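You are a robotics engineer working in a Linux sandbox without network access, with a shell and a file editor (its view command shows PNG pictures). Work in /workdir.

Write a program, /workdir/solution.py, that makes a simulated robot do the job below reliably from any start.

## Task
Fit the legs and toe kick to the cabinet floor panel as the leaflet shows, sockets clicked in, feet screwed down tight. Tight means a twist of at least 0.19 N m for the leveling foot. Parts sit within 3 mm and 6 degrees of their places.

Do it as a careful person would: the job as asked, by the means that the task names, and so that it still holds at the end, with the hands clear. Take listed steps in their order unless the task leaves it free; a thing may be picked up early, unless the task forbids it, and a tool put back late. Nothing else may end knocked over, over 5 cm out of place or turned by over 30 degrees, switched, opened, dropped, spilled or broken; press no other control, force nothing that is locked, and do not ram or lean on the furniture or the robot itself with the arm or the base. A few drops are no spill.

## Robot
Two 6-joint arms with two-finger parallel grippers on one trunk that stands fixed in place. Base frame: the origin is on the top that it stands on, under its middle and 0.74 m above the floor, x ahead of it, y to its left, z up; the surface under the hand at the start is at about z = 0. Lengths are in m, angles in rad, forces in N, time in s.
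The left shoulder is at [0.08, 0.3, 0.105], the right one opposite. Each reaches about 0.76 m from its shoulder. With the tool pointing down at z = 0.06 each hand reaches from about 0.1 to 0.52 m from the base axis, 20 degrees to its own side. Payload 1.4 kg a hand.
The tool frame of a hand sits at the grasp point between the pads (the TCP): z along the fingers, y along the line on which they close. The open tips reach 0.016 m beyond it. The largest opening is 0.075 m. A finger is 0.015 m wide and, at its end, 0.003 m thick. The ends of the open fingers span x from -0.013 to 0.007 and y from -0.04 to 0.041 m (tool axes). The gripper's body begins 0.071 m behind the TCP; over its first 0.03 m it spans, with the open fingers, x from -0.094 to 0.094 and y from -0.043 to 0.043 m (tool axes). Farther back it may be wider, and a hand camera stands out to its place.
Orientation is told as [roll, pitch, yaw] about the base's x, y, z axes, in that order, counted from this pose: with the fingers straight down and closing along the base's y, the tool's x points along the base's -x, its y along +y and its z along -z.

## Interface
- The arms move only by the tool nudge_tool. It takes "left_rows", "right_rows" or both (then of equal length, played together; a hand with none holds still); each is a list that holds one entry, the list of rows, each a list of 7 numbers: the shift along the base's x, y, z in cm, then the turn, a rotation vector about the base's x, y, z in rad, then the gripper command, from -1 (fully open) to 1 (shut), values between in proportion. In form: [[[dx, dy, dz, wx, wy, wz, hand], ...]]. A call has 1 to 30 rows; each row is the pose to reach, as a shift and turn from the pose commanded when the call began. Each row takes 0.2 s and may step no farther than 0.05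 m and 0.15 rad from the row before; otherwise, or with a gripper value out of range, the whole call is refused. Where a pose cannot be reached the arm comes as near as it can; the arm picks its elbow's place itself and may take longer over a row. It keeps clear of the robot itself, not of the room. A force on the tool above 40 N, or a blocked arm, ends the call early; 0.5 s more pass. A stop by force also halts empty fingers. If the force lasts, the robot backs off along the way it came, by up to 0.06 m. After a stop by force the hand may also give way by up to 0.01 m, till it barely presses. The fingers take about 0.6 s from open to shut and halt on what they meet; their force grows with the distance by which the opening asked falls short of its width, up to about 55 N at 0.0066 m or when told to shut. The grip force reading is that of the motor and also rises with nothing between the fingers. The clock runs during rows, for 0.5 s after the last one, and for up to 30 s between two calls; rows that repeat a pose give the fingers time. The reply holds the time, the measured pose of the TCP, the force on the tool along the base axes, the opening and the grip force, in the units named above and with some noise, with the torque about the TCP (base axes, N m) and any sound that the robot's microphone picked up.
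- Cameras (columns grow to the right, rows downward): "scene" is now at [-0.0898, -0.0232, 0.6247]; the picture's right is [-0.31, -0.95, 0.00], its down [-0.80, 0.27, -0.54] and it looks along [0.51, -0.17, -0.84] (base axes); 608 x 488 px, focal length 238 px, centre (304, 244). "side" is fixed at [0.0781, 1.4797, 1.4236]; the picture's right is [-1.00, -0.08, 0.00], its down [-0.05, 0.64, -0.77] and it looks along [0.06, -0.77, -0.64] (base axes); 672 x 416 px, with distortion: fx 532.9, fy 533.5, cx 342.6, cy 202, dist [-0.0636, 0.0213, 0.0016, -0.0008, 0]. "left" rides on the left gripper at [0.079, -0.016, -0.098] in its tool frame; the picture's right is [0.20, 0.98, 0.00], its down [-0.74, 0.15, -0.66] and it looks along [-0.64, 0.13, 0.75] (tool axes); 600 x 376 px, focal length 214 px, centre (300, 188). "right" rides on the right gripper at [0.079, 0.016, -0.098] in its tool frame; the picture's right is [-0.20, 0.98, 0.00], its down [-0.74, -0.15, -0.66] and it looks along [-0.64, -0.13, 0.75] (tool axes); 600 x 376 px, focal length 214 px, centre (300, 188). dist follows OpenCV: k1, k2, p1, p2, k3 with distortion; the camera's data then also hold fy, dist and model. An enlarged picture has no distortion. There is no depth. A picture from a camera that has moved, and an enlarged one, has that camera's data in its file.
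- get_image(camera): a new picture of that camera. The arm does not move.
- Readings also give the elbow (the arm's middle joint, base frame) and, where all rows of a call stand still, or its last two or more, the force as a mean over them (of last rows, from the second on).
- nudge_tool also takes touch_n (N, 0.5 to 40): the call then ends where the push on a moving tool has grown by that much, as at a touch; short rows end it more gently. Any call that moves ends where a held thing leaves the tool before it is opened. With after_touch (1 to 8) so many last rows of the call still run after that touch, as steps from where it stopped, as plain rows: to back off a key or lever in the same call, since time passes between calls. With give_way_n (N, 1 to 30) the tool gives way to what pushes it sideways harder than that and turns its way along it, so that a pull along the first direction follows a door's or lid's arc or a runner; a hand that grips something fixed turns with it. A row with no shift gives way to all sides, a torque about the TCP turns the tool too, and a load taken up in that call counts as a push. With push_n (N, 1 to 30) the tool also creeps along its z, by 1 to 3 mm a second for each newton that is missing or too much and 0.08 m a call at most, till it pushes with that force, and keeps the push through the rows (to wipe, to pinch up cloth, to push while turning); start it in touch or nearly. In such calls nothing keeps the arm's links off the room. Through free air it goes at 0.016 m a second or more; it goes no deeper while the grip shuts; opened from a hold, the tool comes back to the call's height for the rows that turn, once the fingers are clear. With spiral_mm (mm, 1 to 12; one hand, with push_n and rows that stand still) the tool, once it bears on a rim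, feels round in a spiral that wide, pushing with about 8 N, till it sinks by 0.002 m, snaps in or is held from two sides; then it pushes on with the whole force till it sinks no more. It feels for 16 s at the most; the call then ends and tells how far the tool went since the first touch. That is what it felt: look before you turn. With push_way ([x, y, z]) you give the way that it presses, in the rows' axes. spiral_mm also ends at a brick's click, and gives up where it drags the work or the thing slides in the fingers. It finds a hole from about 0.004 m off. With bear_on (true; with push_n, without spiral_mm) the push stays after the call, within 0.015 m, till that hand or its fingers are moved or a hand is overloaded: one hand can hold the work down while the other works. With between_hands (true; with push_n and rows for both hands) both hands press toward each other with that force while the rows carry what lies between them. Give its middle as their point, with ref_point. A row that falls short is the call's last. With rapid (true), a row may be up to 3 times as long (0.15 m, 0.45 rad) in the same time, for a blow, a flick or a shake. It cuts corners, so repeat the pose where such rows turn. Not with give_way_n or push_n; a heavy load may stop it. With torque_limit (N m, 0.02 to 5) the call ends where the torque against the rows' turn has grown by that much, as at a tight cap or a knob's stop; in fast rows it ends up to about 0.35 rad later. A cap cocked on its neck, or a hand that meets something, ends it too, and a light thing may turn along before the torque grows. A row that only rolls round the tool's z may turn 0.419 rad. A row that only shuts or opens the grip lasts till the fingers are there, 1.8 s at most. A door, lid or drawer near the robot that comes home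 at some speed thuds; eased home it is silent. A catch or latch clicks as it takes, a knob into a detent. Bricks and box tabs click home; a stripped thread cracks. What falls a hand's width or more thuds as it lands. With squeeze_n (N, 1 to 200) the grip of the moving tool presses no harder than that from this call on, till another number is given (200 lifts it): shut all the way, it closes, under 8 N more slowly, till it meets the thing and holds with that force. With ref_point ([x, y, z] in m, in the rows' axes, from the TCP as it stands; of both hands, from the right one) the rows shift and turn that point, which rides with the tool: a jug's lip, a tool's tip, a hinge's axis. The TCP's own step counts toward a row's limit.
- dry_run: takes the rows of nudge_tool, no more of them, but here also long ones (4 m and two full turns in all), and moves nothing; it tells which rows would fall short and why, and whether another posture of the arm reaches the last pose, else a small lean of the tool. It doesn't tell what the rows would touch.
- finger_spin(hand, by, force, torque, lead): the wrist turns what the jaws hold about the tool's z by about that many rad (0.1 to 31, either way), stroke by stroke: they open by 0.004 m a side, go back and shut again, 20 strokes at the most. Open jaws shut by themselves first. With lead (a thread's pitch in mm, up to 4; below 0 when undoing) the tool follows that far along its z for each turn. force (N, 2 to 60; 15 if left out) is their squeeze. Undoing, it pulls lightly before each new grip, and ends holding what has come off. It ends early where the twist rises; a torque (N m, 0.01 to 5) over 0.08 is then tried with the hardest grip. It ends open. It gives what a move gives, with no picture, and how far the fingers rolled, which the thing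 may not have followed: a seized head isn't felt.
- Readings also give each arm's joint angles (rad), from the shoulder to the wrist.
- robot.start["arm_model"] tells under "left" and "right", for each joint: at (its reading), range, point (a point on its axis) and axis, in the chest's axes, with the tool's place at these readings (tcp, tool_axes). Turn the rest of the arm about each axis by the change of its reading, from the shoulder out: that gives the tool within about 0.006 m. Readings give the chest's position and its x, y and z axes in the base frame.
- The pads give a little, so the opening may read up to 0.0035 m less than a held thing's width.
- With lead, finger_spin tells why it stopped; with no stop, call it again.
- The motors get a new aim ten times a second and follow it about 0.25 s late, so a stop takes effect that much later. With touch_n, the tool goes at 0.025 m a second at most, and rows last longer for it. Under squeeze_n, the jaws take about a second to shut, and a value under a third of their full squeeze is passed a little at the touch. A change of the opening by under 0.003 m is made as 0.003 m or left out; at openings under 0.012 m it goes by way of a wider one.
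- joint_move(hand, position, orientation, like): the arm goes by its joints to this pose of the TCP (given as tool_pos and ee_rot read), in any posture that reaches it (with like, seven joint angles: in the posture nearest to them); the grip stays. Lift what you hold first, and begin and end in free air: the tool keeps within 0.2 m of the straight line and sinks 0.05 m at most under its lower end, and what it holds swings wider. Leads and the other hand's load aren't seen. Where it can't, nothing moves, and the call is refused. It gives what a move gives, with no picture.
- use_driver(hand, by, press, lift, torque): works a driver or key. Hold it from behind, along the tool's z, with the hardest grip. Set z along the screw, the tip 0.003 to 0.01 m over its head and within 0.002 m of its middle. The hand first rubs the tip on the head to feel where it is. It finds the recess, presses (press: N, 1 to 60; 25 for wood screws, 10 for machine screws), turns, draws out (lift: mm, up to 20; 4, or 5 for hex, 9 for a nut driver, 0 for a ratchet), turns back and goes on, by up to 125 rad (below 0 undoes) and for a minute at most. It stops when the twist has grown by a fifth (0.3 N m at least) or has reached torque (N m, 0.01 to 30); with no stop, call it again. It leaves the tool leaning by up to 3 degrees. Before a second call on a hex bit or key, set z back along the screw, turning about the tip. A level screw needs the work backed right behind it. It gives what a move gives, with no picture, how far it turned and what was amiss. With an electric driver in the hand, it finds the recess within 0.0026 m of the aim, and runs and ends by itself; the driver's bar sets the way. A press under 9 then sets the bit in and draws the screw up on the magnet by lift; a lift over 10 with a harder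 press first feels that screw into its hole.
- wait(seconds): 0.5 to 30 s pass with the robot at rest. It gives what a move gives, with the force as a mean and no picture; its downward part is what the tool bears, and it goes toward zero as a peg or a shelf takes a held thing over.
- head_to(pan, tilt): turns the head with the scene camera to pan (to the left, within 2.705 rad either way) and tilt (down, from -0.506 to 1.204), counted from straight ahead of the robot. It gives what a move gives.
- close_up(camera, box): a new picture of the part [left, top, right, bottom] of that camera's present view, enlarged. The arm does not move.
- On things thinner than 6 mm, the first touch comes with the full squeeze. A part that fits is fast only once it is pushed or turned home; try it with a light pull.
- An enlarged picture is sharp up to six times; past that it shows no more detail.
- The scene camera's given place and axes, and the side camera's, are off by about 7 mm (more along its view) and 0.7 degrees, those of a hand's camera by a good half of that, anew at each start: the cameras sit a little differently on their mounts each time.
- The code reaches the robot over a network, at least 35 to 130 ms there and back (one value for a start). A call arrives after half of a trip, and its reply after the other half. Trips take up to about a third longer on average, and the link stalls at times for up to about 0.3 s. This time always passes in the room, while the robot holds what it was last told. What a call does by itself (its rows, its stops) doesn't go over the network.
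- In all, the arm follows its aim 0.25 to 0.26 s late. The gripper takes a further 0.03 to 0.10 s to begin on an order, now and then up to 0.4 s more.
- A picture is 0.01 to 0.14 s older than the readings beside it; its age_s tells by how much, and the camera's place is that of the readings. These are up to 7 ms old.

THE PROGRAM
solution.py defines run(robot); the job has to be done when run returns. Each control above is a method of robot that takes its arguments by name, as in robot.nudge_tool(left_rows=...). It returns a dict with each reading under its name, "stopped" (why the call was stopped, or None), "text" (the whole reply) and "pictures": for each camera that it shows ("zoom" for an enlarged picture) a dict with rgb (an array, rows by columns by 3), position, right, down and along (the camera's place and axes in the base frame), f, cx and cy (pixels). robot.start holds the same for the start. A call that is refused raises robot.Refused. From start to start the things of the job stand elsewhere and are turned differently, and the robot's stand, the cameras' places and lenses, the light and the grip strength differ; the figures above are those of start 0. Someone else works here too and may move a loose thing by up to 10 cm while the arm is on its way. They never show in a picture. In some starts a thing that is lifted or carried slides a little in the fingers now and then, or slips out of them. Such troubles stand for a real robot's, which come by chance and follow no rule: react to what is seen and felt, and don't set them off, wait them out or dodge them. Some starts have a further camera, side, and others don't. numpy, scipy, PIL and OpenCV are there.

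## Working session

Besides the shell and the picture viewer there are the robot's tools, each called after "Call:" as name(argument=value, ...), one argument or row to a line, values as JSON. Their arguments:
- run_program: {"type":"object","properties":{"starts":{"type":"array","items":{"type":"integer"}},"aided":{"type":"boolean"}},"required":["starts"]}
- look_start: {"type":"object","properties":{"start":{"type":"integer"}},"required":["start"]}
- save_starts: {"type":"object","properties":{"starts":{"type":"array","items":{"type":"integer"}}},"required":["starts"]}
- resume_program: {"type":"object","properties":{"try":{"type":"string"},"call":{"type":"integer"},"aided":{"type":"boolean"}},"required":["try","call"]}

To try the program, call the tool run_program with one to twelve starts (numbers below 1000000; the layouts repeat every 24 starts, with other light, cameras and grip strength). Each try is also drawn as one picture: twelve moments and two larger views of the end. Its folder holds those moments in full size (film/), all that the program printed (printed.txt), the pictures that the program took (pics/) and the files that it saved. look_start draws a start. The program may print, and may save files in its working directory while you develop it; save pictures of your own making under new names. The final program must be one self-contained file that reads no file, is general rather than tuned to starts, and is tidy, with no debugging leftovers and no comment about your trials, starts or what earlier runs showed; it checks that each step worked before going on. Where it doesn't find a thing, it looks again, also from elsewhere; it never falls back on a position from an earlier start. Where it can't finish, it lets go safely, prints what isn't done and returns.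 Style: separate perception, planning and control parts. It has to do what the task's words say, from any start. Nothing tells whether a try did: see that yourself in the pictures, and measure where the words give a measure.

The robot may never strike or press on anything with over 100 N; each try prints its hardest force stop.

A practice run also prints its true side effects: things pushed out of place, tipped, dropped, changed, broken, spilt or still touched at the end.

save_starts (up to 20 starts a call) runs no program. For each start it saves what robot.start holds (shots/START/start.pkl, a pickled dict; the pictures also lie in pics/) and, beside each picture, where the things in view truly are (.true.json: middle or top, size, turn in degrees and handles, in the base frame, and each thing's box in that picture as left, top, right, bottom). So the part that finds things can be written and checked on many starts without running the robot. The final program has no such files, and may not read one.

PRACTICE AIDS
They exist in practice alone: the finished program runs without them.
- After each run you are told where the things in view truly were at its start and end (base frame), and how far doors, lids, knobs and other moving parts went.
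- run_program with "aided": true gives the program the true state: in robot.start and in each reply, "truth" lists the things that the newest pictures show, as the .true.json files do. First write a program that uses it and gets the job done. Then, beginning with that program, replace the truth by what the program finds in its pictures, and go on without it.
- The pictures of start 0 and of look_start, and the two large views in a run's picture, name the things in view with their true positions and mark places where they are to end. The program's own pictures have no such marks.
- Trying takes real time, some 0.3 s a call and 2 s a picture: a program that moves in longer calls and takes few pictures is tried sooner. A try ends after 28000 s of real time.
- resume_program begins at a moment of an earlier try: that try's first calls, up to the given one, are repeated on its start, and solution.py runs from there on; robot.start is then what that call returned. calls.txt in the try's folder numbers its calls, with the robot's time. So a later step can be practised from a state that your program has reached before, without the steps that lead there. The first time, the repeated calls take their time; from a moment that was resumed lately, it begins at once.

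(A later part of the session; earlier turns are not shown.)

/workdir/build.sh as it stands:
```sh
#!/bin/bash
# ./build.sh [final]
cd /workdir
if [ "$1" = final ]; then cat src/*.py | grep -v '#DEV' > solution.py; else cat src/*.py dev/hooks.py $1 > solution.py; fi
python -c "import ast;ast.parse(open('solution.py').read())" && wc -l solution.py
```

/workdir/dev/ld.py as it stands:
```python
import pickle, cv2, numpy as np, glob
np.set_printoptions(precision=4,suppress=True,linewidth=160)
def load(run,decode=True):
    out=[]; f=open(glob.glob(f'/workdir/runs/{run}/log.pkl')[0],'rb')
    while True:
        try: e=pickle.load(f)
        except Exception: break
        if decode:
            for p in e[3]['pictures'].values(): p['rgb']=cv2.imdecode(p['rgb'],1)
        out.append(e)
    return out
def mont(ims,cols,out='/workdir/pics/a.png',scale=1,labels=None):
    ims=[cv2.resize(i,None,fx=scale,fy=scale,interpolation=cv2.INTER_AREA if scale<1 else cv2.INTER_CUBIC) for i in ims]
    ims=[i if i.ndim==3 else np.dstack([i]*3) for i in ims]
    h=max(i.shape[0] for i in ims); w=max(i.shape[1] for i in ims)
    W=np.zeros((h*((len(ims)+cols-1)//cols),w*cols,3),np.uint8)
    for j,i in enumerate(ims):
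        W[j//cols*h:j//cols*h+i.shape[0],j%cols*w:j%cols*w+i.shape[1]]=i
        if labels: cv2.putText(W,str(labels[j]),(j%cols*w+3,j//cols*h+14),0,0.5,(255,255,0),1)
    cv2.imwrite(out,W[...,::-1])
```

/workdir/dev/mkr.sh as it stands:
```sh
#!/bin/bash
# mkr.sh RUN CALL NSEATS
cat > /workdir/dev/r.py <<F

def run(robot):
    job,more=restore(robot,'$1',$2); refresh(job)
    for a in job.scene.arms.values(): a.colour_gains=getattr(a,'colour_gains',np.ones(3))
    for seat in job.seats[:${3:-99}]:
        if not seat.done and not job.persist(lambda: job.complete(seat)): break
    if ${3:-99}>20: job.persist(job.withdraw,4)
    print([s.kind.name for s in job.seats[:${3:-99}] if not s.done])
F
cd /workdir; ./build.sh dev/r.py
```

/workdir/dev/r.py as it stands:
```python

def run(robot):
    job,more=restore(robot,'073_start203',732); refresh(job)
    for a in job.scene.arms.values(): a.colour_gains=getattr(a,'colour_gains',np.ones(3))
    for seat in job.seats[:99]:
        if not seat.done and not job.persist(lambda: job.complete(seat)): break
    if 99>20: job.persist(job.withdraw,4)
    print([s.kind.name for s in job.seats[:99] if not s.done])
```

```bash
cd /workdir; cat src/70_control.py src/75_joints.py
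```

```text
# ======================================================================================
# Control: one arm
# ======================================================================================

USUAL_TRAIL = np.r_[3 * MM * Z, 0, 0, 0]
TRAIL_STEP = np.repeat([8 * MM, 1.5 * DEG], 3)


class Arm:
    """Moves one arm.  Its joints are springs with friction: they trail their aims, and push as far as these lead."""

    STIFFNESS = np.array([80, 80, 80, 10, 10, 10])
    SHAKE = np.outer([1, 0, -0.8, 0, 0.6, 0, -0.4, 0], [0.010, 0, 0, 0, 0.018, 0.016])

    def __init__(self, robot, scene, hand):
        self.robot, self.scene, self.hand, self.model = robot, scene, hand, scene.arms[hand]
        self.chain, self.aim = self.model.chain, self.model.angles
        self.grip, self.load, self.heard, self.adrift = -1.0, None, "", False
        self.trail, self.twist = USUAL_TRAIL, 0.0

    def take(self, reply):
        rotation = Rotation.from_euler("xyz", reply[self.hand + "_ee_rot"]).as_matrix() @ TOOL_DOWN
        self.model.read(self.chain.backward(pose(rotation, reply[self.hand + "_tool_pos"])))
        self.model.opening, self.twist = reply[self.hand + "_width"], reply[self.hand + "_ft_torque"][2]
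        self.heard += " ".join(line for line in reply["text"].splitlines() if line.startswith("heard"))
        self.reply = reply  #DEV

    def rows(self, aims):
        steps = difference(self.chain.forward(aims), self.chain.forward(self.aim)) * np.repeat([100, 1], 3)
        return {self.hand + "_rows": [np.c_[steps, np.full(len(steps), self.grip)].tolist()]}

    def can_reach(self, tool, rise, force):
        """Asks the robot, where the hand gets near its body, whether it will come down to this pose and push there."""
        postures = self.model.postures(raised(tool, np.array([0, -0.02, rise])))
        postures = np.vstack([postures, postures[-1] + 2 * self.SHAKE[[0, 2]]])
        postures = np.vstack([postures, self.pushing(tool, 1.1 * force)]) if force else postures
        space = Space(self.scene, self.hand, MAX_OPENING, alone=True)
        for posture in postures[space.own_gap(*arm_spheres(self.model, postures, space.on_tool)) < 0.025]:
            if "no clear posture" in self.robot.dry_run(**self.rows(np.linspace(self.aim, posture, 9)[1:]))["text"]:
                self.scene.refusals[self.hand].append(postures[0])
                note("REFUSED", self.hand, tool[:3, 3], postures[0])  #DEV
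                return False
        return True

    def send(self, aims, grip=None):
        """Plays a row for each aim, and more where the step to it is too long."""
        aims, self.grip = self.spaced(aims, 0.045, at_least=1), self.grip if grip is None else grip
        for batch in np.array_split(aims, 1 + (len(aims) - 1) // 30):
            reply = self.robot.nudge_tool(**self.rows(batch))
            self.take(reply)
            note_move(self, None)  #DEV
            short = re.search(r"out of reach.*?\(row (\d+): (.*?);", reply["text"])
            if reply["stopped"]:
                self.aim, self.adrift = self.model.angles, True
                raise Stopped(reply["stopped"])
            if short:
                reached, refused = np.vstack([self.aim, batch])[int(short[1]) - 1:][:2]
                self.aim, self.adrift = (reached + refused) / 2, True
                self.scene.refusals[self.hand].append(self.model.angles)
                self.anchor(reached)
                raise Stopped(short[2])
            self.aim = batch[-1]

    def anchor(self, angles):
        """Rows count from the pose last commanded.  After a stop that is unknown, so this commands one outright."""
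        tool = self.chain.forward(angles)
        orientation = Rotation.from_matrix(tool[:3, :3] @ TOOL_DOWN).as_euler("xyz")
        with contextlib.suppress(self.robot.Refused):
            self.take(self.robot.joint_move(hand=self.hand, position=tool[:3, 3].tolist(),
                                            orientation=orientation.tolist(), like=np.insert(angles, 2, 0.0).tolist()))
            self.aim, self.adrift = angles, False
            note_move(self, "ANCHOR")  #DEV

    def spaced(self, aims, pace, at_least=0):
        """Aims along straight moves of the joints through these, with the tool going at most so far in a row."""
        fine = np.vstack([self.aim] + [np.linspace(a, b, 9)[1:] for a, b in zip([self.aim, *aims], aims)])
        tools = self.chain.forward(fine)
        steps = difference(tools[1:], tools[:-1])
        rows = np.maximum(length(steps[:, :3]) / pace, length(steps[:, 3:]) / 0.135).reshape(-1, 8) + 1e-9
        if at_least:
            rows *= np.ceil(rows.sum(axis=1, keepdims=True)) / rows.sum(axis=1, keepdims=True)
        rows = np.r_[0, np.cumsum(rows)]
        marks = np.linspace(0, rows[-1], 1 + max(1, int(np.ceil(rows[-1] - 1e-6))))[1:]
        return np.transpose([np.interp(marks, rows, joint) for joint in fine.T])

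    def postures(self, tools):
        postures = self.model.postures(tools)
        if not np.isfinite(postures).all() or self.chain.slack(postures).min() < -0.1:
            raise Setback("out of reach")
        return postures

    def travel(self, goal, extra=(), opening=None):
        """Goes round the obstacles to a posture."""
        space = Space(self.scene, self.hand, max(self.model.opening, opening or 0), self.load, extra=extra, slide=SLIDE)
        for via in space.path(goal, self.scene.random):
            self.send(self.spaced([via], 0.035), None if opening is None else grip_command(opening))
        if self.adrift:
            self.anchor(self.model.angles)

    def move(self, tool, pace=0.015):
        """Moves the tool straight to a pose."""
        start = self.model.frame
        step = difference(tool, start)
        shares = np.linspace(0, 1, 2 + int(length(step[:3]) / 0.015 + length(step[3:]) / 0.2))[1:]
        self.send(self.spaced(self.postures(nudged(start, np.outer(shares, step))), pace))

    def rise(self, height):
        self.move(raised(self.model.frame, height))

    def get_clear(self):
        """Rises, as far as the arm can, till the hand and its load are off everything.

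        Where the robot's own body was in the way, it rises outward.
        """
        cornered = remoteness(self.model.angles[None], self.scene.refusals[self.hand])[0] < 0.1
        outward = np.r_[self.model.frame[:2, 3] - self.chain.base, 0]
        heights = np.arange(0.024 * cornered, 0.081, 0.008)
        tools = pose(np.eye(3), np.outer(heights, Z + cornered * outward / length(outward))) @ self.model.frame
        postures = self.model.postures(tools)
        gaps = Space(self.scene, self.hand, self.model.opening, self.load, alone=True).clearances(postures).min(axis=1)
        reachable = np.minimum.accumulate(self.chain.slack(postures)) > 0
        best = np.argmax(np.minimum(gaps, 0.012) * reachable + reachable + (gaps < 0.012) * 0.01 * heights)
        if heights[best] and reachable[best]:
            self.move(raised(tools[best], 2 * MM))

    def descend(self, tool, height=0.02, free=True, way=Z):
        """Comes straight down on a pose from so high above it along this way, and returns by how much it missed.

        A fading shake at the top frees the joints that hardly turn on the way down.  If the way is free, how far
        the tool trails is learnt for the next time.
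        """
        aimed = nudged(tool, -self.trail)
        stroke = self.postures(raised(aimed, np.linspace(height, 0, 2 + int(height / 0.008)), way))
        below = (aimed - self.model.frame)[:3, 3] @ way + height > 0.008
        lift = [self.postures(raised(self.model.frame, 0.008, way))] if below else []
        self.send(np.vstack([*lift, stroke[0], stroke[0] + self.SHAKE, stroke[1:]]))
        miss = difference(self.model.frame, tool)
        learnt = free * np.clip(np.repeat([0.7, 0.5], 3) * miss, -TRAIL_STEP, TRAIL_STEP)
        self.trail = np.clip(self.trail + learnt, -2 * TRAIL_STEP, 2 * TRAIL_STEP)
        return miss

    def lower(self, tool):
        """Carries a downward stroke on to a pose."""
        heights = np.linspace(self.model.frame[2, 3] - tool[2, 3], 0, 5)[1:]
        self.send(self.postures(raised(nudged(tool, -self.trail), heights)))

    def pushing(self, tools, force, sideways=np.zeros(3)):
        """Aims at which the tool, held at these poses, pushes down with this force and so much sideways."""
        postures = self.postures(tools)
        tool, axes, joints = self.chain.frames(postures)
        levers = np.cross(axes, apply(tool, [self.load.pose.value[:3, 3] if self.load else PAD]) - joints)
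        push = sideways - np.multiply.outer(force, Z)
        return postures + (levers @ push[..., None])[..., 0] / self.STIFFNESS

    def holds(self, kind):
        return -5 * MM < self.model.opening - kind.width < 2.5 * MM

    def set_grip(self, command):
        self.send(np.array([self.aim] * 2), command)

    def look(self, zoom_on=None):
        """A picture from this hand's camera; enlarged, if points in the room are given to zoom on."""
        if zoom_on is None:
            return View(self.scene, self.hand, self.robot.get_image(camera=self.hand)["pictures"][self.hand])
        whole = self.robot.start["pictures"][self.hand]
        size = np.array(whole["rgb"].shape[1::-1])
        points = apply(inverse(self.model.frame @ self.model.mount.value), zoom_on)
        pixels = points[:, :2] / points[:, 2:] * whole["f"] + (whole["cx"], whole["cy"])
        half = size / 2 * np.clip(((np.ptp(pixels, axis=0) + 20) / size).max(), 0.3, 1.0)
        middle = np.clip((pixels.min(axis=0) + pixels.max(axis=0)) / 2, half, size - half)
        box = np.r_[middle - half, middle + half].astype(int).tolist()
        return View(self.scene, self.hand, self.robot.close_up(camera=self.hand, box=box)["pictures"]["zoom"])


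def grip_command(opening):
    return float(np.clip(1 - 2 * opening / MAX_OPENING, -1, 1))


# ======================================================================================
# Control: making the joints
# ======================================================================================

JOLT = variances(0.3 * MM, 0.3 * MM, 0, 0, 0, 0.1 * DEG)


class Joint:
    """Puts the part that an arm holds over a seat into it."""

    BEATS = np.arange(24)
    SWELL = np.r_[np.linspace(0.2, 1, 20), 0.8, 0.4, 0, 0]
    CIRCLING = np.c_[np.cos(1.05 * BEATS), np.sin(1.05 * BEATS), 0 * BEATS]
    STIR = 2.6 * SWELL[:, None] * CIRCLING
    WAG = 2.5 * DEG * np.outer(SWELL * np.sin(0.65 * BEATS), Z)
    ROCK = 2.5 * DEG * SWELL[::-1, None] * CIRCLING

    def __init__(self, arm, seat, turn, look=lambda: None):
        self.arm, self.part, self.seat, self.turn, self.look = arm, arm.load, seat, turn, look

    @property
    def home(self):
        return self.arm.scene.panel.frame @ self.seat.on_panel @ self.turn

    @property
    def height(self):
        return self.part.frame[2, 3] - self.home[2, 3]

    @property
    def offset(self):
        return (self.part.frame[:3, 3] - self.home[:3, 3]) * (1, 1, 0)

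    @property
    def sunk(self):
        note("   at", 1e3 * difference(self.part.frame, raised(self.home, self.seat.depth)))  #DEV
        return self.seat.depth - self.height

    def tool(self, height, offset=np.zeros(3), turn=np.zeros(3)):
        """The tool's poses with the part so high over its place, and shifted and turned."""
        steps = np.broadcast_arrays(offset + np.multiply.outer(height, Z), turn)
        return nudged(self.home, np.concatenate(steps, axis=-1)) @ inverse(self.part.pose.value)

    def rehearse(self):
        """Makes the downward stroke just short of the rim till the arm hits its mark, and looks from there."""
        for _ in range(3):
            miss = self.arm.descend(self.tool(self.seat.depth + 6 * MM))
            if length(miss[:2]) < 1.1 * MM and abs(miss[2]) < 1.5 * MM:
                break
        self.look()

    def stir(self, offset, force, width=1.0):
        self.arm.send(self.arm.pushing(self.tool(self.height - 1 * MM, offset, self.WAG), force, width * self.STIR))
        self.arm.scene.panel.loosen(4 * JOLT)

    def enter(self, attempt):
        """Sets the part on the opening and, unless it sinks in at once, stirs it about there under a light push.

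        Each attempt aims a little elsewhere and stirs wider.
        """
        arm, aside = self.arm, attempt * 0.35 * MM * spin(2.4 * attempt)[:3, 0]
        arm.descend(self.tool(self.seat.depth - self.seat.lead_in, aside), self.seat.lead_in + 0.02, free=False)
        arm.scene.panel.loosen(JOLT)
        if self.sunk < 4.8 * MM:
            heights = self.height - np.array([0, 1, 2, 2]) * MM
            arm.send(arm.pushing(self.tool(heights, self.offset), np.array([3, 5, 5, 5])))
        if self.sunk < 3.8 * MM:
            self.stir(aside, 5.0, 1 + 0.25 * attempt)
        return self.sunk > 2.4 * MM

    def line_up(self):
        """The clips leave the board free along its length: it is eased up and down till it is right there too."""
        for _ in range(4):
            self.look()
            note("   lined up", 1e3 * difference(self.part.frame, self.home), true_board())  #DEV
            if abs(self.offset @ self.home[:3, 1]) < 0.8 * MM or self.height > 6 * MM:
                return
            self.arm.descend(self.tool(3 * MM), 0.010)
            self.arm.lower(self.tool(0.0))

    def press(self, force):
        arm = self.arm
        arm.heard = ""
        with contextlib.suppress(Stopped):
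            arm.lower(self.tool(0.0))
            arm.send(arm.pushing(self.tool(np.zeros(8)), force * np.array([2, 4, 6, 7, 8, 8, 8, 8]) / 8))
            note("   true", true_near(self.part.kind, self.home[:3, 3]))  #DEV
            if "snap" in arm.heard:  # it may have clicked in askew, so it is rocked flat
                arm.send(arm.pushing(self.tool(0.0, turn=self.ROCK), 0.8 * force))
            note("   true", true_near(self.part.kind, self.home[:3, 3]))  #DEV
            arm.send(arm.pushing(self.tool(np.zeros(3)), force * np.array([3, 2, 1]) / 4))
        arm.send(arm.postures(self.tool(np.zeros(2), self.offset)))
        note("   pushed", force, 1e3 * difference(self.part.frame, self.home), arm.heard)  #DEV

    def push_home(self):
        """Pushes the part ever harder, as long as it is in its opening.  Returns whether it is to stay there.

        A foot that sticks half way is left to settle, since pulling it off might take the post along.
        """
        for force in self.part.kind.forces:
            self.press(force)
            if "snap" in self.arm.heard if self.seat.clicks else self.height < 3.5 * MM:
                return True
            self.look()
            if length(self.offset * self.seat.guided) > 3 * MM or self.sunk < 2 * MM:
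                break
            if self.height < 1.3 * MM and lean(self.part.frame) < 3 * DEG:
                return True
            self.stir(np.zeros(3), 6.0)
        return self.part.kind is FOOT and self.height < self.seat.depth / 2

    def make(self):
        for attempt in range(5):
            self.rehearse()
            if self.enter(attempt) and self.push_home():
                return self.line_up() if self.part.kind is BOARD else None
            self.arm.rise(self.sunk + 0.012)
            if self.arm.adrift:
                self.arm.anchor(self.arm.model.angles)
            self.look()
        raise DeadEnd(f"the {self.part.kind.name} doesn't go in")


class Thread:
    """Screws a foot down its stud stroke by stroke, in short steps near the end, till the wrist feels it tight."""

    TIGHT = 0.28
    GAP = 0.072

    def __init__(self, arm, foot, strokes):
        self.arm, self.foot, self.grip, self.sweep = arm, foot, strokes.grip, strokes.sweep
        self.running, self.strained = [0.12], 0.0

    @property
    def height(self):
        return self.foot.pose.value[2, 3] - (FLANGE_TOP + POST_SHOULDER)

    def tools(self, angles):
        """The tool's poses so far into a stroke."""
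        upright = pose(self.arm.scene.panel.frame[:3, :3], self.foot.frame[:3, 3])
        return upright @ spin(-angles) @ self.grip

    def turn(self, start, end):
        """Turns the gripped foot on, and returns by how much the twist exceeds that of a running thread."""
        angles = np.linspace(start, end, 1 + int(np.ceil((end - start) / 0.13)))[1:]
        self.arm.send(self.arm.pushing(raised(self.tools(angles), -angles * THREAD_PITCH / (2 * np.pi)), 2.0))
        excess = self.arm.twist - np.median(self.running)
        if excess < 0.1:
            self.running.append(self.arm.twist)
        self.strained = self.strained + end - start if excess > 0.7 * self.TIGHT else 0.0
        note("   turned", round(end, 2), "h %.1f" % (1e3 * self.height), self.arm.twist, round(excess, 2), self.arm.heard)  #DEV
        return excess

    def stroke(self):
        """Returns the angle that the foot was turned by, and whether it is tight."""
        far = self.height - self.sweep * THREAD_PITCH / (2 * np.pi) > 1.5 * MM
        angle, step = 0.0, self.sweep if far else 0.2
        while angle < self.sweep - 1e-6:
            start, angle = angle, min(self.sweep, angle + step)
            needed = self.TIGHT if self.strained else 1.3 * self.TIGHT  # one reading alone may be noise
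            excess = self.turn(start, angle)
            if excess > needed or self.strained > 0.5:
                return angle, True
            step = float(np.clip(self.TIGHT + 0.03 - excess, 0.06, 0.2))
        return angle, False

    def tighten(self):
        arm = self.arm
        for _ in range(int(45 / self.sweep)):
            arm.set_grip(1.0)
            if not arm.holds(FOOT):
                raise Setback("the fingers missed the foot")
            angle, tight = self.stroke()
            arm.send(arm.postures(self.tools(np.array([angle] * 2))), grip_command(self.GAP))
            self.foot.pose.value = raised(self.foot.pose.value, -angle * THREAD_PITCH / (2 * np.pi))
            self.foot.loosen(variances(0.2 * MM, 0.2 * MM, 0.7 * MM, 0, 0, 0))
            arm.scene.panel.loosen(JOLT)
            arm.send(arm.spaced(arm.postures(self.tools(np.linspace(angle, 0, 9))), 0.035))
            arm.look().track_all()
            note("   foot", tight, 1e3 * self.height)  #DEV
            if tight and self.height < 3 * MM:
                return
            if tight:
                raise Setback("the foot jams before it is down")
        raise Setback("the foot doesn't get tight")
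```

```bash
cd /workdir; cat dev/hooks.py; cat dev/ed.py; cat dev/ck.py; cat dev/v.py
```

```text
# ---------------- dev hooks ----------------
import pickle, time
class DEVS: out=None; truth=[]; n=0; draw=None; t0=time.time(); log=None
class Logged:
    def __init__(s,robot):
        s.r=robot; s.start=robot.start; s.Refused=robot.Refused; DEVS.t0=time.time()
        DEVS.log=open('log.pkl','wb'); DEVS.out=open('out.txt','w'); s.dump('start',{},robot.start,0)
        np.set_printoptions(precision=2,suppress=True,linewidth=190)
    def dump(s,name,kw,r,dt):
        d=dict(r); d['pictures']={c:{k:(v if k!='rgb' else cv2.imencode('.jpg',v,[1,97,cv2.IMWRITE_JPEG_SAMPLING_FACTOR,cv2.IMWRITE_JPEG_SAMPLING_FACTOR_444])[1]) for k,v in p.items()} for c,p in (r.get('pictures') or {}).items()}
        if r.get('truth'): DEVS.truth=r['truth']
        pickle.dump((DEVS.n,name,kw,d,dt),DEVS.log); DEVS.log.flush()
    def __getattr__(s,name):
        if name.startswith('__') or name=='r': raise AttributeError(name)
        def f(**kw):
            t=time.time(); DEVS.n+=1; r=getattr(s.r,name)(**kw); s.dump(name,kw,r,time.time()-t); return r
        return f
def note(*a): print("[%d %.0fs]"%(DEVS.n,time.time()-DEVS.t0),*a,file=DEVS.out,flush=True)
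NAMES={'floor panel':('base floor','cabinet floor panel')}
def truth_of(kind,frame):
    c=apply(frame,kind.shape.middle)[0]
    ts=[t for t in DEVS.truth if t['name'] in NAMES.get(kind.name,(kind.name,))]
    if not ts: return ''
    t=min(ts,key=lambda t:length(np.array(t['centre'])-c))
    return 'err %s yaw %.1f tilt %s/%.1f'%(np.round(1e3*(c-t['centre']),1),wrapped(heading(frame)/DEG-90-t['yaw'],min(180,kind.period/DEG)),t.get('tilt'),lean(frame)/DEG)
def note_fit(tag,view,thing,m,extra,frame=None):
    if m is None: return note('   ',tag,thing.kind.name,None)
    W=view.camera@m.frame
    if tag!='try' or m.quality>0.35: note('   ',tag,thing.kind.name,'q %.2f n %d s %.1f'%(m.quality,m.count,m.surprise),'d %.2f'%length(m.frame[:3,3]),np.round(1e3*W[:3,3]).astype(int),extra,truth_of(thing.kind,W))
    if DEVS.draw: DEVS.draw(tag,view,thing,m,extra)
def note_scene(scene):
    note('missing',[t.kind.name for t in scene.missing()])
def note_move(arm,opt):
    r=arm.reply; h=arm.hand
    note('  move',h,'t %.1f'%r['t'],'tool',np.round(1e3*arm.model.frame[:3,3],1),'lead',np.round(1e3*(arm.aim-arm.model.angles)).astype(int),'F',r[h+'_contact_force'],'T',r[h+'_ft_torque'],'w',r[h+'_width'],opt or '',('STOP '+r['stopped'][11:75]) if r['stopped'] else '',*[l for l in r['text'].split('\n') if not l.startswith(('left','right','chest','head','t:','stopped','truth'))])
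POST_STAND,BOARD_STAND=STANDS[POST],STANDS[BOARD]
def _names():
    g=globals(); d={id(v):k for k,v in g.items() if isinstance(v,(type,Kind,Shape)) and getattr(v,'__module__',None)==Kind.__module__}
    return d
def checkpoint(job,**more):
    names=_names()
    class P(pickle.Pickler):
        def persistent_id(s,o):
            if isinstance(o,Logged): return 'ROBOT'
            if isinstance(o,Picture): return 'PICTURE'
            return names.get(id(o))
    with open('ck_%d.pkl'%DEVS.n,'wb') as f: P(f).dump((job,more,DEVS.n,job.arms['left'].robot.start['pictures']['left']['f']))
    note('checkpoint',DEVS.n,list(more))
def restore(robot,run,n):
    start=pickle.load(open('/workdir/runs/%s/log.pkl'%run,'rb'))[3]
    for p in start['pictures'].values(): p['rgb']=cv2.imdecode(p['rgb'],1)
    class R:
        def __getattr__(s,k): return start if k=='start' else getattr(robot,k)
    lg=Logged(R())
    class U(pickle.Unpickler):
        def persistent_load(s,k): return lg if k=='ROBOT' else Picture.of(start['pictures']['right']) if k=='PICTURE' else globals()[k]
    job,more,DEVS.n,_=U(open('/workdir/runs/%s/ck_%d.pkl'%(run,n),'rb')).load()
    if not hasattr(job.scene,'board_hunches'): job.scene.board_hunches=[]
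    if not hasattr(job.scene,'site'): job.scene.site=shift(*job.scene.panel.frame[:2,3]) if job.scene.panel.known else shift(x=.27)
    return job,more
def wrench(arm):
    h=arm.hand; W=np.r_[arm.reply[h+'_contact_force'],arm.reply[h+'_ft_torque']]
    tool,axes,joints=arm.chain.frames(arm.model.angles); J=np.c_[np.cross(axes,tool[:3,3]-joints),axes]
    return J@W
def true_near(kind,p):
    ts=[t for t in DEVS.truth if t['name'] in NAMES.get(kind.name,(kind.name,))]
    return min(ts,key=lambda t:length(np.array(t['centre'])-p)) if ts else None
def refresh(job):
    old=job.seats; job.seats=leaflet_seats(); job.scene.drags=getattr(job.scene,'drags',0)
    for t in job.scene.things: t.dropped_at=getattr(t,'dropped_at',None)
    if not hasattr(job.scene,'footholds'): job.scene.footholds=[a.chain.base for a in job.scene.arms.values()]+[h[1][:2] for h in job.scene.hunches if h[0] in (PANEL,BOARD,LEAFLET)]+[t.frame[:2,3] for t in job.scene.known()]
    for a,b in zip(old,job.seats): b.part,b.done,b.unchecked_by=a.part,a.done,getattr(a,'unchecked_by',None)
def go_on(robot,run,n):
    job,more=restore(robot,run,n); refresh(job)
    for seat in job.seats:
        if not seat.done:
            if not job.persist(lambda: job.complete(seat)): break
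    job.persist(job.withdraw,4); print([s.kind.name for s in job.seats if not s.done])
def true_board():
    for t in DEVS.truth:
        if t['name'] in NAMES['floor panel']: DEVS.panel=np.array(t['centre'])
    b=[t for t in DEVS.truth if t['name']==BOARD.name]
    return 'TRUE %s %s'%(np.round(1e3*(np.array(b[0]['centre'])-getattr(DEVS,'panel',0))-(98.8,0,54),1),b[0].get('tilt')) if b else ''
def rep(f,*pairs):
    import glob
    p=glob.glob('/workdir/src/%s*'%f)[0] if not f.startswith('/') else f; s=open(p).read()
    for a,b in zip(pairs[::2],pairs[1::2]):
        assert s.count(a)==1,(s.count(a),a)
        s=s.replace(a,b)
    open(p,'w').write(s)
def cut(f,start,end,new):
    import glob
    p=glob.glob('/workdir/src/%s*'%f)[0]; s=open(p).read()
    assert s.count(start)==1,(s.count(start),start)
    a=s.index(start); b=s.index(end,a+1) if end else len(s)
    open(p,'w').write(s[:a]+new+s[b:])
# offline access to a checkpoint:  from ck import *; job=ck('035_start9',268)
import sys,glob,json,pickle,os,builtins,__main__
from ld import *
exec(''.join(open(f).read() for f in sorted(glob.glob('/workdir/src/*.py'))+['/workdir/dev/hooks.py']))
def ck(run,n):
    cwd=os.getcwd(); os.chdir('/tmp')
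    class R: Refused=KeyboardInterrupt
    job,more=restore(R(),run,n); os.chdir(cwd); DEVS.out=sys.stdout; return job
def why(space,tools,rise):
    flat=tools.reshape(-1,4,4); P=space.arm.postures(raised(flat,np.array([[0],[.5],[1]])*rise))
    sl=space.arm.chain.slack(P); g=space.clearances(P.reshape(-1,6)).reshape(3,len(flat),-1)
    return P,sl,g
class Done(BaseException): pass
def replay(run,n,upto,draw=None,patch=None):
    """runs the job from checkpoint n on the logged replies"""
    L={e[0]:e for e in load(run,False) if n<e[0]<=upto}
    class R:
        Refused=KeyboardInterrupt
        def __getattr__(s,k):
            def f(**kw):
                while DEVS.n in L and L[DEVS.n][1]!=k and k in('get_image','close_up'): 
                    e=L[DEVS.n]; [a.take(e[3]) for a in job.arms.values() if e[1]=='nudge_tool']; DEVS.n+=1
                if DEVS.n not in L: raise Done
                if L[DEVS.n][1]!=k:
                    DEVS.n-=1; j=max(i for i in L if i<=DEVS.n and L[i][1]=='nudge_tool'); return L[j][3] if k!='dry_run' else {'text':''}
                d=dict(L[DEVS.n][3]); d['pictures']={c:dict(p,rgb=cv2.imdecode(p['rgb'],1)) for c,p in d['pictures'].items()}; return d
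            return f
    os.chdir('/tmp'); job,more=restore(R(),run,n); DEVS.out=sys.stdout; DEVS.draw=draw
    try:
        for seat in job.seats:
            if not seat.done: job.persist(lambda: job.complete(seat))
    except Done: pass
    return job
def overlay(view,shape,frame,thing=None,scale=2,crop=True):
    fit=view.fit(shape,thing); e=fit.edges(frame,10**4); px=view.picture.pixels(apply(frame,e[:,:3])); ag=view.picture.agreement(frame[None],e,1.0)[0]
    im=cv2.resize((255*(view.picture.rgb/255)**.55).astype(np.uint8),None,fx=scale,fy=scale,interpolation=cv2.INTER_CUBIC)
    for p,a in zip(px,ag): cv2.circle(im,tuple(np.round(((p+.5)*scale-.5)*16).astype(int)),20,(0,255,0) if a>.4 else (255,0,0),-1,cv2.LINE_AA,4)
    if crop and len(px):
        lo=np.maximum((px.min(0)-20)*scale,0).astype(int); hi=((px.max(0)+20)*scale).astype(int); im=im[lo[1]:hi[1],lo[0]:hi[0]]
    return im
import sys; from ld import *
L=load(sys.argv[1]); ns=[int(a) for a in sys.argv[3:]]
P=[(e[0],list(e[3]['pictures'].values())[0]['rgb']) for e in L if e[1] in('get_image','close_up') and (not ns or e[0] in ns)]
c=int(sys.argv[2]); mont([p[1] for p in P],c,scale=min(1,2.7/c),labels=[p[0] for p in P])
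```

```bash
cd /workdir; ls runs/085_start240/ck_* | tr '\n' ' '; grep -n "SETBACK\|LOST\|checkpoint" runs/085_start240/out.txt | tail -20 | cut -c1-160; dev/mkr.sh 085_start240 467 11
```

```text
runs/085_start240/ck_0.pkl runs/085_start240/ck_107.pkl runs/085_start240/ck_139.pkl runs/085_start240/ck_20.pkl runs/085_start240/ck_203.pkl runs/085_start240/ck_234.pkl runs/085_start240/ck_295.pkl runs/085_start240/ck_323.pkl runs/085_start240/ck_352.pkl runs/085_start240/ck_38.pkl runs/085_start240/ck_381.pkl runs/085_start240/ck_429.pkl runs/085_start240/ck_467.pkl runs/085_start240/ck_502.pkl runs/085_start240/ck_511.pkl runs/085_start240/ck_527.pkl runs/085_start240/ck_562.pkl runs/085_start240/ck_598.pkl runs/085_start240/ck_631.pkl runs/085_start240/ck_664.pkl runs/085_start240/ck_695.pkl runs/085_start240/ck_732.pkl runs/085_start240/ck_76.pkl 1013:[449 1114s] LOST toe kick board 0.0
1095:[467 1161s] checkpoint 467 []
1267:[502 1260s] SETBACK the toe kick board can't be found 
1268:[502 1260s] checkpoint 502 []
1317:[511 1286s] SETBACK no hand can do this with the toe kick board 
1318:[511 1286s] checkpoint 511 []
1401:[527 1331s] SETBACK the toe kick board is not where it was 
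1402:[527 1331s] checkpoint 527 []
1594:[562 1422s] SETBACK the toe kick board can't be found 
1595:[562 1422s] checkpoint 562 []
1789:[598 1514s] SETBACK the toe kick board can't be found 
1790:[598 1514s] checkpoint 598 []
1967:[631 1608s] SETBACK the toe kick board can't be found 
1968:[631 1608s] checkpoint 631 []
2140:[664 1700s] SETBACK the toe kick board can't be found 
2141:[664 1700s] checkpoint 664 []
2302:[695 1775s] SETBACK no hand can do this with the toe kick board 
2303:[695 1775s] checkpoint 695 []
2464:[732 1866s] SETBACK the toe kick board can't be found 
2465:[732 1866s] checkpoint 732 []
2843 solution.py
```

Call:
resume_program(
  try="085_start240",
  call=467,
  aided=true,
)

```text
start 240: the program ran to its end; ended at 902 s after 59 calls; force stops 0; side effects: none; picture: runs/094_start240/film.png
truly, at the start (base frame, m): leg post middle [0.21, -0.425, 0.057], turned -90.0 degrees; leg post middle [0.28, -0.425, 0.057], turned -90.0 degrees; leg post middle [0.35, -0.425, 0.057], turned -90.0 degrees; leg post middle [0.42, -0.425, 0.057], turned -90.0 degrees; kick board clip middle [0.378, 0.135, 0.015], turned -83.0 degrees; kick board clip middle [0.415, 0.277, 0.015], turned -80.0 degrees; toe kick board middle [0.365, 0.08, 0.042], turned 0.0 degrees; leg socket middle [0.184, 0.14, 0.019], turned -96.0 degrees; leveling foot middle [0.099, -0.442, 0.02], turned -119.0 degrees; leg socket middle [0.146, 0.218, 0.019], turned -83.0 degrees; leveling foot middle [0.138, -0.596, 0.02], turned -50.0 degrees; leg socket middle [0.268, 0.155, 0.019], turned -68.0 degrees; leveling foot middle [0.275, -0.509, 0.02], turned -80.0 degrees; leg socket middle [0.248, 0.296, 0.019], turned -22.0 degrees; leveling foot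 middle [0.387, -0.517, 0.02], turned -59.0 degrees; screw box middle [0.358, -0.891, 0.238], turned -86.0 degrees
truly, at the end (base frame, m): leg post middle [0.225, -0.305, 0.075], turned -91.0 degrees; leg post middle [0.225, -0.035, 0.075], turned -32.0 degrees; leg post middle [0.355, -0.304, 0.075], turned -90.0 degrees; leg post middle [0.355, -0.035, 0.075], turned -29.0 degrees; kick board clip middle [0.369, -0.304, 0.037], turned -90.0 degrees; kick board clip middle [0.369, -0.034, 0.037], turned -90.0 degrees; toe kick board middle [0.294, 0.139, 0.017], turned 2.0 degrees; leg socket middle [0.355, -0.305, 0.027], turned 150.0 degrees; leveling foot middle [0.099, -0.442, 0.02], turned -119.0 degrees; leg socket middle [0.225, -0.305, 0.027], turned -151.0 degrees; leveling foot middle [0.138, -0.596, 0.02], turned -50.0 degrees; leg socket middle [0.225, -0.035, 0.027], turned -92.0 degrees; leveling foot middle [0.275, -0.509, 0.02], turned -80.0 degrees; leg socket middle [0.355, -0.035, 0.027], turned -150.0 degrees; leveling foot middle [0.387, -0.517, 0.02], turned -59.0 degrees; cabinet floor panel middle [0.3, -0.17, 0.009], turned -90.0 degrees
Setback: no hand can do this with the toe kick board
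Setback: no hand can do this with the toe kick board
Setback: no hand can do this with the toe kick board
Setback: no hand can do this with the toe kick board
Setback: no hand can do this with the toe kick board
Setback: no hand can do this with the toe kick board
Setback: no hand can do this with the toe kick board
Setback: no hand can do this with the toe kick board
Setback: no hand can do this with the toe kick board
Setback: no hand can do this with the toe kick board
['toe kick board']
```

```bash
cd /workdir; grep -v "  move" runs/094_start240/out.txt | grep -i "board\|SETBACK\|REFUSED\|CARRY" | head -40 | cut -c1-200; cat dev/fp.py; cat src/60_planning.py
```

```text
[469 3s]     seat toe kick board None
[469 6s]     try toe kick board q 0.70 n 260 s 7.7 d 0.74 [348 541   4] 0.41 err [ 54.5 403.7  24.6] yaw 80.6 tilt 107/3.1
[469 6s]     try toe kick board q 0.92 n 260 s 0.8 d 0.42 [304 181   8] 0.75 err [12.5  5.9  1.5] yaw 1.8 tilt 107/73.5
[469 6s]     try toe kick board q 0.92 n 260 s 10.9 d 0.42 [305 180   9] 0.74 err [13.6  4.7  2.7] yaw 0.7 tilt 107/73.4
[469 6s]     try toe kick board q 0.66 n 260 s 6.8 d 0.75 [385 557  16] 0.16 err [ 74.4 423.6  32.5] yaw 83.6 tilt 107/28.3
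[469 6s]     try toe kick board q 0.74 n 241 s 6.9 d 0.37 [226 117  14] 0.36 err [-67.  -51.6  21.4] yaw 2.1 tilt 107/50.8
[469 6s]     try toe kick board q 0.80 n 226 s 3.4 d 0.37 [232 113   3] 0.92 err [-60.  -51.9  14.4] yaw 1.8 tilt 107/42.7
[469 6s]     try toe kick board q 0.81 n 229 s 3.2 d 0.38 [325 118   4] 0.82 err [ 34.  -46.3  15.1] yaw 1.8 tilt 107/42.7
[469 6s]     try toe kick board q 0.92 n 260 s 2.2 d 0.42 [304 182   7] 0.76 err [12.1  6.3  1.1] yaw 2.2 tilt 107/73.6
[469 6s] missing ['toe kick board']
[472 15s]     seat toe kick board None
[472 17s]     try toe kick board q 0.88 n 260 s 9.6 d 0.30 [301 181   7] 0.84 err [9.7 5.5 1.7] yaw 2.0 tilt 107/72.6
[472 17s]     try toe kick board q 0.88 n 260 s 20.1 d 0.27 [308 109  28] 0.85 err [11.4  5.9 -0.1] yaw 1.8 tilt 107/106.6
[472 17s]     try toe kick board q 0.84 n 249 s 8.8 d 0.31 [309 183   6] 0.33 err [ 17.4   6.4 -11.7] yaw -2.1 tilt 107/91.6
[472 17s]     try toe kick board q 0.89 n 260 s 7.9 d 0.30 [299 180   9] 0.83 err [7.7 5.1 3.6] yaw 2.4 tilt 107/71.8
[472 17s]     try toe kick board q 0.77 n 260 s 13.6 d 0.31 [334 111  -6] 0.05 err [ 37.6   8.  -11.8] yaw 1.8 tilt 107/73.3
[472 17s]     try toe kick board q 0.75 n 189 s 1.9 d 0.30 [328  33   7] 0.0 err [ 31.3 -68.4  -9.1] yaw -10.9 tilt 107/88.2
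[472 18s]     try toe kick board q 0.81 n 260 s 36.5 d 0.31 [312 109  -5] 0.05 err [ 15.7   6.5 -11.4] yaw 1.4 tilt 107/73.3
[472 18s]     try toe kick board q 0.82 n 246 s 5.4 d 0.30 [285 107  -5] 0.06 err [-10.9   4.8 -11.8] yaw 1.4 tilt 107/73.7
[472 18s]     FOUND toe kick board q 0.89 n 260 s 7.9 d 0.30 [299 180   9] True err [7.4 5.2 3.7] yaw 2.3 tilt 107/71.8
[472 20s] SETBACK no hand can do this with the toe kick board 
[474 27s]     track kick board clip q 0.50 n 115 s 4.1 d 0.43 [370 -27  23] True err [15.5  7.7  0.4] yaw 1.3 tilt 0/0.4
[474 28s]     seat toe kick board q 0.14 n 219 s 10.4 d 0.53 [ 418 -141   28] None err [ 126.8 -281.1   48.7] yaw 88.7 tilt 107/4.1
[474 29s]     try toe kick board q 0.83 n 260 s 2.0 d 0.31 [304 180   1] 0.61 err [11.9  6.1 -1. ] yaw 2.2 tilt 107/66.3
[474 30s]     try toe kick board q 0.83 n 260 s 18.8 d 0.31 [303 181   2] 0.72 err [11.8  6.5 -0.2] yaw 2.3 tilt 107/67.6
[474 30s]     try toe kick board q 0.67 n 260 s 10.6 d 0.30 [321 189   9] 0.09 err [29.  20.9 16.3] yaw 2.7 tilt 107/51.1
[474 30s]     try toe kick board None
[474 30s]     try toe kick board q 0.82 n 260 s 26.3 d 0.32 [309 110  30] 0.7 err [12.2  6.2 -0.4] yaw 2.1 tilt 107/111.2
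[474 30s]     try toe kick board None
[474 30s]     try toe kick board q 0.83 n 260 s 16.5 d 0.32 [308 110  31] 0.62 err [12.   6.1 -0.9] yaw 2.2 tilt 107/113.1
[474 30s]     try toe kick board q 0.60 n 260 s 1.8 d 0.35 [285  85  12] 0.45 err [-10.6 -30.8  24.8] yaw 1.8 tilt 107/38.5
[474 30s]     FOUND toe kick board q 0.83 n 260 s 18.8 d 0.31 [303 181   2] True err [11.6  6.7 -0.1] yaw 2.3 tilt 107/67.6
[474 32s] CARRY right toe kick board [0.3  0.18 0.  ] [ 0.42 -0.16  0.03] True 17.746412468819013 [ -5.48 -43.07  92.75]
[476 37s]     track toe kick board q 0.86 n 193 s 3.1 d 0.29 [303 181   4] True err [10.9  7.   0.6] yaw 2.3 tilt 107/69.3
[476 37s]     track kick board clip q 0.48 n 82 s 2.8 d 0.39 [370 -26  22] True err [15.3  8.2  0.3] yaw 1.4 tilt 0/0.4
[477 37s]     track toe kick board q 0.77 n 107 s 0.8 d 0.28 [302 182   5] True err [10.7  7.   0.8] yaw 2.6 tilt 107/69.7
[480 41s]     track toe kick board q 0.79 n 186 s 7.1 d 0.36 [302 181   6] True err [10.9  6.6  1.8] yaw 1.7 tilt 107/70.1
[480 41s]     track kick board clip q 0.45 n 82 s 1.9 d 0.45 [370 -26  22] True err [15.1  8.2 -0.1] yaw 1.3 tilt 0/0.5
[481 41s]     track toe kick board q 0.73 n 86 s 2.9 d 0.36 [302 182   6] True err [10.5  7.   1.7] yaw 1.7 tilt 107/70.3
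[483 44s]     track toe kick board q 0.87 n 55 s 9.3 d 0.27 [303 184   5] True err [11.6  8.7  0.6] yaw 2.3 tilt 107/70.9
from fb import *
for run in sys.argv[1:] or RUNS:
    for n,job,v,truth in views(run):
        sc=job.scene; b=sc.board
        if not b.known: v.find_dropped_board(); f=n
        else: v.track(b)
    if not b.known: print(run,'not found'); continue
    W=b.frame; print(run,'found',f,np.round(1e3*(apply(W,b.shape.middle)[0]-truth['centre'])),'tilt %.0f/%s'%(lean(W)/DEG,truth['tilt']),len(EDGE_GRIPS[0]))
    goal=sc.panel.frame@job.seats[10].on_panel
    for h in HANDS:
        for g,fin in ((goal,True),(board_stops(sc)[0],False)):
            t=time.time(); c=plan_carry(sc,h,b,g,fin)
            if c: G=centred(inverse(c.grip),BOARD); print('   ',h,fin,'cost %.1f'%c.cost,'tool z',np.round(c.tools[0][:3,2],2),'tip',np.round(1e3*apply(c.grip,FINGER_TIP*Z)[0]),'askew %.0f'%(np.arccos(abs(c.grip[0,1]))/DEG),'%.1fs'%(time.time()-t))


# ======================================================================================
# Planning: free space, paths and viewpoints
# ======================================================================================

FAR = 0.05
TRAVEL_MARGIN = 0.018
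SLIDE = 0.018  # how far a load may slide down in the fingers unnoticed
JOINT_WEIGHTS = np.array([1.0, 1.0, 1.0, 0.5, 0.5, 0.3])
WRIST = 9


def remoteness(postures, others):
    """How far each posture is from the nearest of the others."""
    return np.min(length((postures[:, None] - np.reshape(others, (-1, 6))) * JOINT_WEIGHTS), axis=1, initial=np.inf)


def link_spheres(joints):
    """Spheres along the upper arm, the forearm and, from the index WRIST on, the wrist."""
    spans = [(1, 2, (0.15, 0.4, 0.7, 1.0), 0.04), (2, 3, (0.2, 0.4, 0.6, 0.8, 1.0), 0.04), (3, 4, (0.5, 1.0), 0.04)]
    centres = [(1 - t) * joints[..., a, :] + t * joints[..., b, :] for a, b, ts, _ in spans for t in ts]
    return np.stack(centres, axis=-2), np.array([radius for _, _, ts, radius in spans for _ in ts])


def arm_spheres(arm, postures, on_tool):
    tools, joints = arm.frames(postures)
    centres, radii = link_spheres(joints)
    return np.concatenate([centres, apply(tools, on_tool[:, :3])], axis=-2), np.r_[radii, on_tool[:, 3]]


class Space:
    """The room that one arm has, with its fingers this far apart and perhaps with a load in them."""

    def __init__(self, scene, hand, opening, load=None, but=(), extra=(), alone=False, slide=0.0):
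        self.arm, self.on_tool, self.refusals = scene.arms[hand], hand_spheres(opening), scene.refusals[hand]
        if load:
            skin = load.shape.skin()
            skin = apply(load.pose.value, np.vstack([skin, skin[skin[:, 2] < 0.015] - slide * Z]))
            self.on_tool = np.vstack([self.on_tool, np.c_[skin, np.zeros(len(skin))]])
        self.bodies = [(TABLE, pose()), (SURROUNDINGS, scene.site), (MAST, pose())] + list(extra)
        self.bodies += scene.bodies(but=[load, *but])
        self.bases, self.daring = [arm.base.value for arm in scene.arms.values()], 9 * MM * min(scene.whim, 2)
        other = next(arm for arm in scene.arms.values() if arm is not self.arm)
        self.other = None if alone else arm_spheres(other, other.angles, hand_spheres(other.opening)[-24:])

    def clearances(self, postures):
        """For each posture, the gap to each body, counted up to FAR."""
        centres, radii = arm_spheres(self.arm, postures, self.on_tool)
        gaps = [self.gap(shape, frame, centres[:, 1:], radii[1:]) for shape, frame in self.bodies]
        gaps.append(self.own_gap(centres, radii))
        if self.other:
            gaps.append(self.sphere_gap(centres, radii, self.other[0][None], self.other[1] + 0.01))
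        return np.minimum(np.transpose(gaps), FAR)

    def own_gap(self, centres, radii):
        """The gap from the hand to the arms' bases and to its upper arm."""
        gaps = [self.gap(ARM_BASE, frame, centres[:, WRIST:], radii[WRIST:]) for frame in self.bases]
        gaps.append(self.sphere_gap(centres[:, WRIST + 2:], radii[WRIST + 2:], centres[:, :3], radii[:3]))
        return np.min(gaps, axis=0)

    @staticmethod
    def gap(shape, frame, centres, radii):
        near = length(centres - apply(frame, shape.middle)) < shape.radius + radii + FAR
        gaps = np.full(near.shape, FAR + radii.max())
        if near.any():
            gaps[near] = shape.distance(apply(inverse(frame), centres[near]))
        return (gaps - radii).min(axis=1)

    @staticmethod
    def sphere_gap(centres, radii, others, other_radii):
        gaps = [length(centres - others[:, k:k + 1]) - radii - radius for k, radius in enumerate(other_radii)]
        return np.min(gaps, axis=(0, 2))

    def path(self, goal, random):
        """Postures that lead from the present one to the goal, by straight moves of the joints."""
        ends = np.array([self.arm.angles, goal])
        end_gaps, end_tools = self.clearances(ends), self.arm.frames(ends)[0]

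        def free(postures, margin):
            away = length(self.arm.frames(postures)[0][:, None, :3, 3] - end_tools[:, :3, 3])
            needed = np.minimum(margin, (end_gaps - 1.5 * MM + 0.15 * away[..., None]).min(axis=1))
            return np.all(self.clearances(postures) >= needed, axis=1)

        def free_between(a, b, margin):
            return free(np.linspace(a, b, 3 + int(length((b - a) * JOINT_WEIGHTS) / 0.03)), margin).all()

        if free_between(*ends, TRAVEL_MARGIN):
            return [goal]
        for margin, count in ((TRAVEL_MARGIN, 400), (TRAVEL_MARGIN, 1500), (0.6 * TRAVEL_MARGIN, 3000)):
            nodes = self.detours(ends, count, random)
            nodes = np.vstack([ends, nodes[free(nodes, margin + 3 * MM)][:250]])
            route = shortest_route(nodes, lambda a, b: free_between(a, b, margin))
            if route:
                return route
        raise Setback("no free path")

    def detours(self, ends, count, random):
        """Reachable postures scattered round the straight way, mostly above it."""
        between = ends[0] + np.clip(random.uniform(-0.2, 1.2, (count, 1)), 0, 1) * (ends[1] - ends[0])
        tools = self.arm.frames(between)[0]
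        scatter = random.normal(size=(count, 6)) * (0.07, 0.07, 0.05, 0.2, 0.2, 0.5) + (0, 0, 0.05, 0, 0, 0)
        scatter *= random.uniform(0.3, 1.3, (count, 1))
        postures = self.arm.postures(pose(rot(scatter[:, 3:]) @ tools[:, :3, :3], tools[:, :3, 3] + scatter[:, :3]))
        return postures[(self.arm.chain.slack(postures) > 0.08) & (remoteness(postures, self.refusals) > 0.2)]


def shortest_route(nodes, is_free):
    """A chain of short links from the first node to the second, with its corners cut where they can be.

    Only the links that it would use are tested; nodes whose links turn out blocked are shunned ever more.
    """
    costs = length((nodes[:, None] - nodes) * JOINT_WEIGHTS) ** 2.5 + 0.02
    link_is_free = functools.cache(lambda a, b: is_free(nodes[a], nodes[b]))
    for _ in range(400):
        before = dijkstra(costs, indices=0, return_predecessors=True)[1]
        if before[1] < 0:
            break
        route = [1]
        while route[0]:
            route.insert(0, before[route[0]])
        blocked = [link for link in zip(route, route[1:]) if not link_is_free(*link)]
        for link in blocked:
            costs[link] = costs[link[::-1]] = np.inf
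            costs[:, link] *= 1.3
        if not blocked:
            kept = [0]
            while kept[-1] != 1:
                kept.append(next(node for node in route[::-1] if link_is_free(kept[-1], node)))
            return list(nodes[kept[1:]])
    return None


def tool_over(arm, bearing, reach, height, tilt=0.0, roll=0.0):
    """Tool poses in polar terms about the arm's base; the tilt leans the fingers outward."""
    place = pose(rot(-np.multiply.outer(tilt, Y)), np.multiply.outer(reach, X) + np.multiply.outer(height, Z))
    return arm.stand @ spin(bearing) @ place @ spin(roll) @ pose(TOOL_DOWN)


def viewpoints(scene, hand):
    """Free postures high over the table, not leaning far back, drawn at random; and the camera's poses there."""
    arm = scene.arms[hand]
    draws = scene.random.uniform((-1.9, 0.12, 0.15, -0.1, -1.7), (1.9, 0.33, 0.26, 0.7, 1.7), (900, 5))
    postures = arm.postures(tool_over(arm, *draws.T))
    postures = postures[(arm.chain.slack(postures) > 0.1) & (postures[:, 1] > -0.5)]
    postures = postures[remoteness(postures, scene.refusals[hand]) > 0.2]
    gaps = Space(scene, hand, MAX_OPENING, extra=[(UNSEEN, pose())], alone=not scene.board.held).clearances(postures)
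    postures = postures[(gaps.min(axis=1) > TRAVEL_MARGIN) & (gaps[:, -1] > 0.04 * scene.board.held)]
    return postures, arm.frames(postures)[0] @ arm.mount.value


def in_plain_view(picture, points):
    """Which of these points, in the camera's frame, lie well inside the picture and away from the fingers."""
    columns, rows = np.moveaxis(picture.pixels(points) / picture.size, -1, 0)
    return picture.shows(points, 25) & ((rows < 0.42) | (abs(columns - 0.5) > 0.3) & (rows < 0.7))


def viewpoints_on_cells(scene, hand, picture, wanted):
    """Postures from which the hand's camera shows much of the wanted cells, each with its worth."""
    arm, (postures, cameras) = scene.arms[hand], viewpoints(scene, hand)
    points = apply(inverse(cameras), CELLS + 0.025 * Z)
    steep = length(CELLS[:, :2] - cameras[:, None, :2, 3]) < 1.5 * cameras[:, None, 2, 3]
    sharp = np.clip((0.5 - length(points)) / 0.12, 0, 1)
    novelty = np.clip(remoteness(postures, scene.viewpoints[hand]), 0.1, 0.6)
    effort = (1 + 0.15 * remoteness(postures, arm.angles)) / novelty
    likely = np.argsort(-((in_plain_view(picture, points) * steep * sharp) @ wanted) / effort)[:12]
    return [((scene.cells_in_sight(arm, cameras[k], picture) > 0.9) * sharp[k] @ wanted / effort[k], hand, postures[k])
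            for k in likely]


def viewpoints_on_end(scene, hand, picture, end):
    """Postures from which the hand's camera shows this end of the board from the side, each with its worth.

    A fitted post in the same picture adds to it, since it ties the picture to the panel.
    """
    def worth(k):
        shown = EdgeFit(picture, None, scene.blockers(arm, cameras[k], scene.board)).unblocked(points[k])
        legs = [len(EdgeFit(picture, POST.probe, scene.blockers(arm, cameras[k], post))
                    .edges(inverse(cameras[k]) @ post.frame, most=90)) for post in posts]
        return worths[k] * shown.mean() ** 2 * (25 + max(legs, default=0))

    arm, (postures, cameras) = scene.arms[hand], viewpoints(scene, hand)
    upright = apply(end, np.linspace(BOARD_END.high, BOARD_END.high * (1, 1, 0.2), 8))
    posts = [post for post in scene.all(POST) if post.fitted and length(post.frame[:3, 3] - upright[-1]) < 0.12]
    points, sights = apply(inverse(cameras), upright), upright.mean(axis=0) - cameras[:, :3, 3]
    worths = in_plain_view(picture, points).all(axis=1) * np.sqrt(abs(sights @ end[:3, 0])) / length(sights) ** 2
    worths *= length(np.cross(sights, end[:3, 1])) / length(sights) / (1 + 0.1 * remoteness(postures, arm.angles))
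    return [(worth(k), hand, postures[k]) for k in np.argsort(-worths)[:20] if worths[k]]
```

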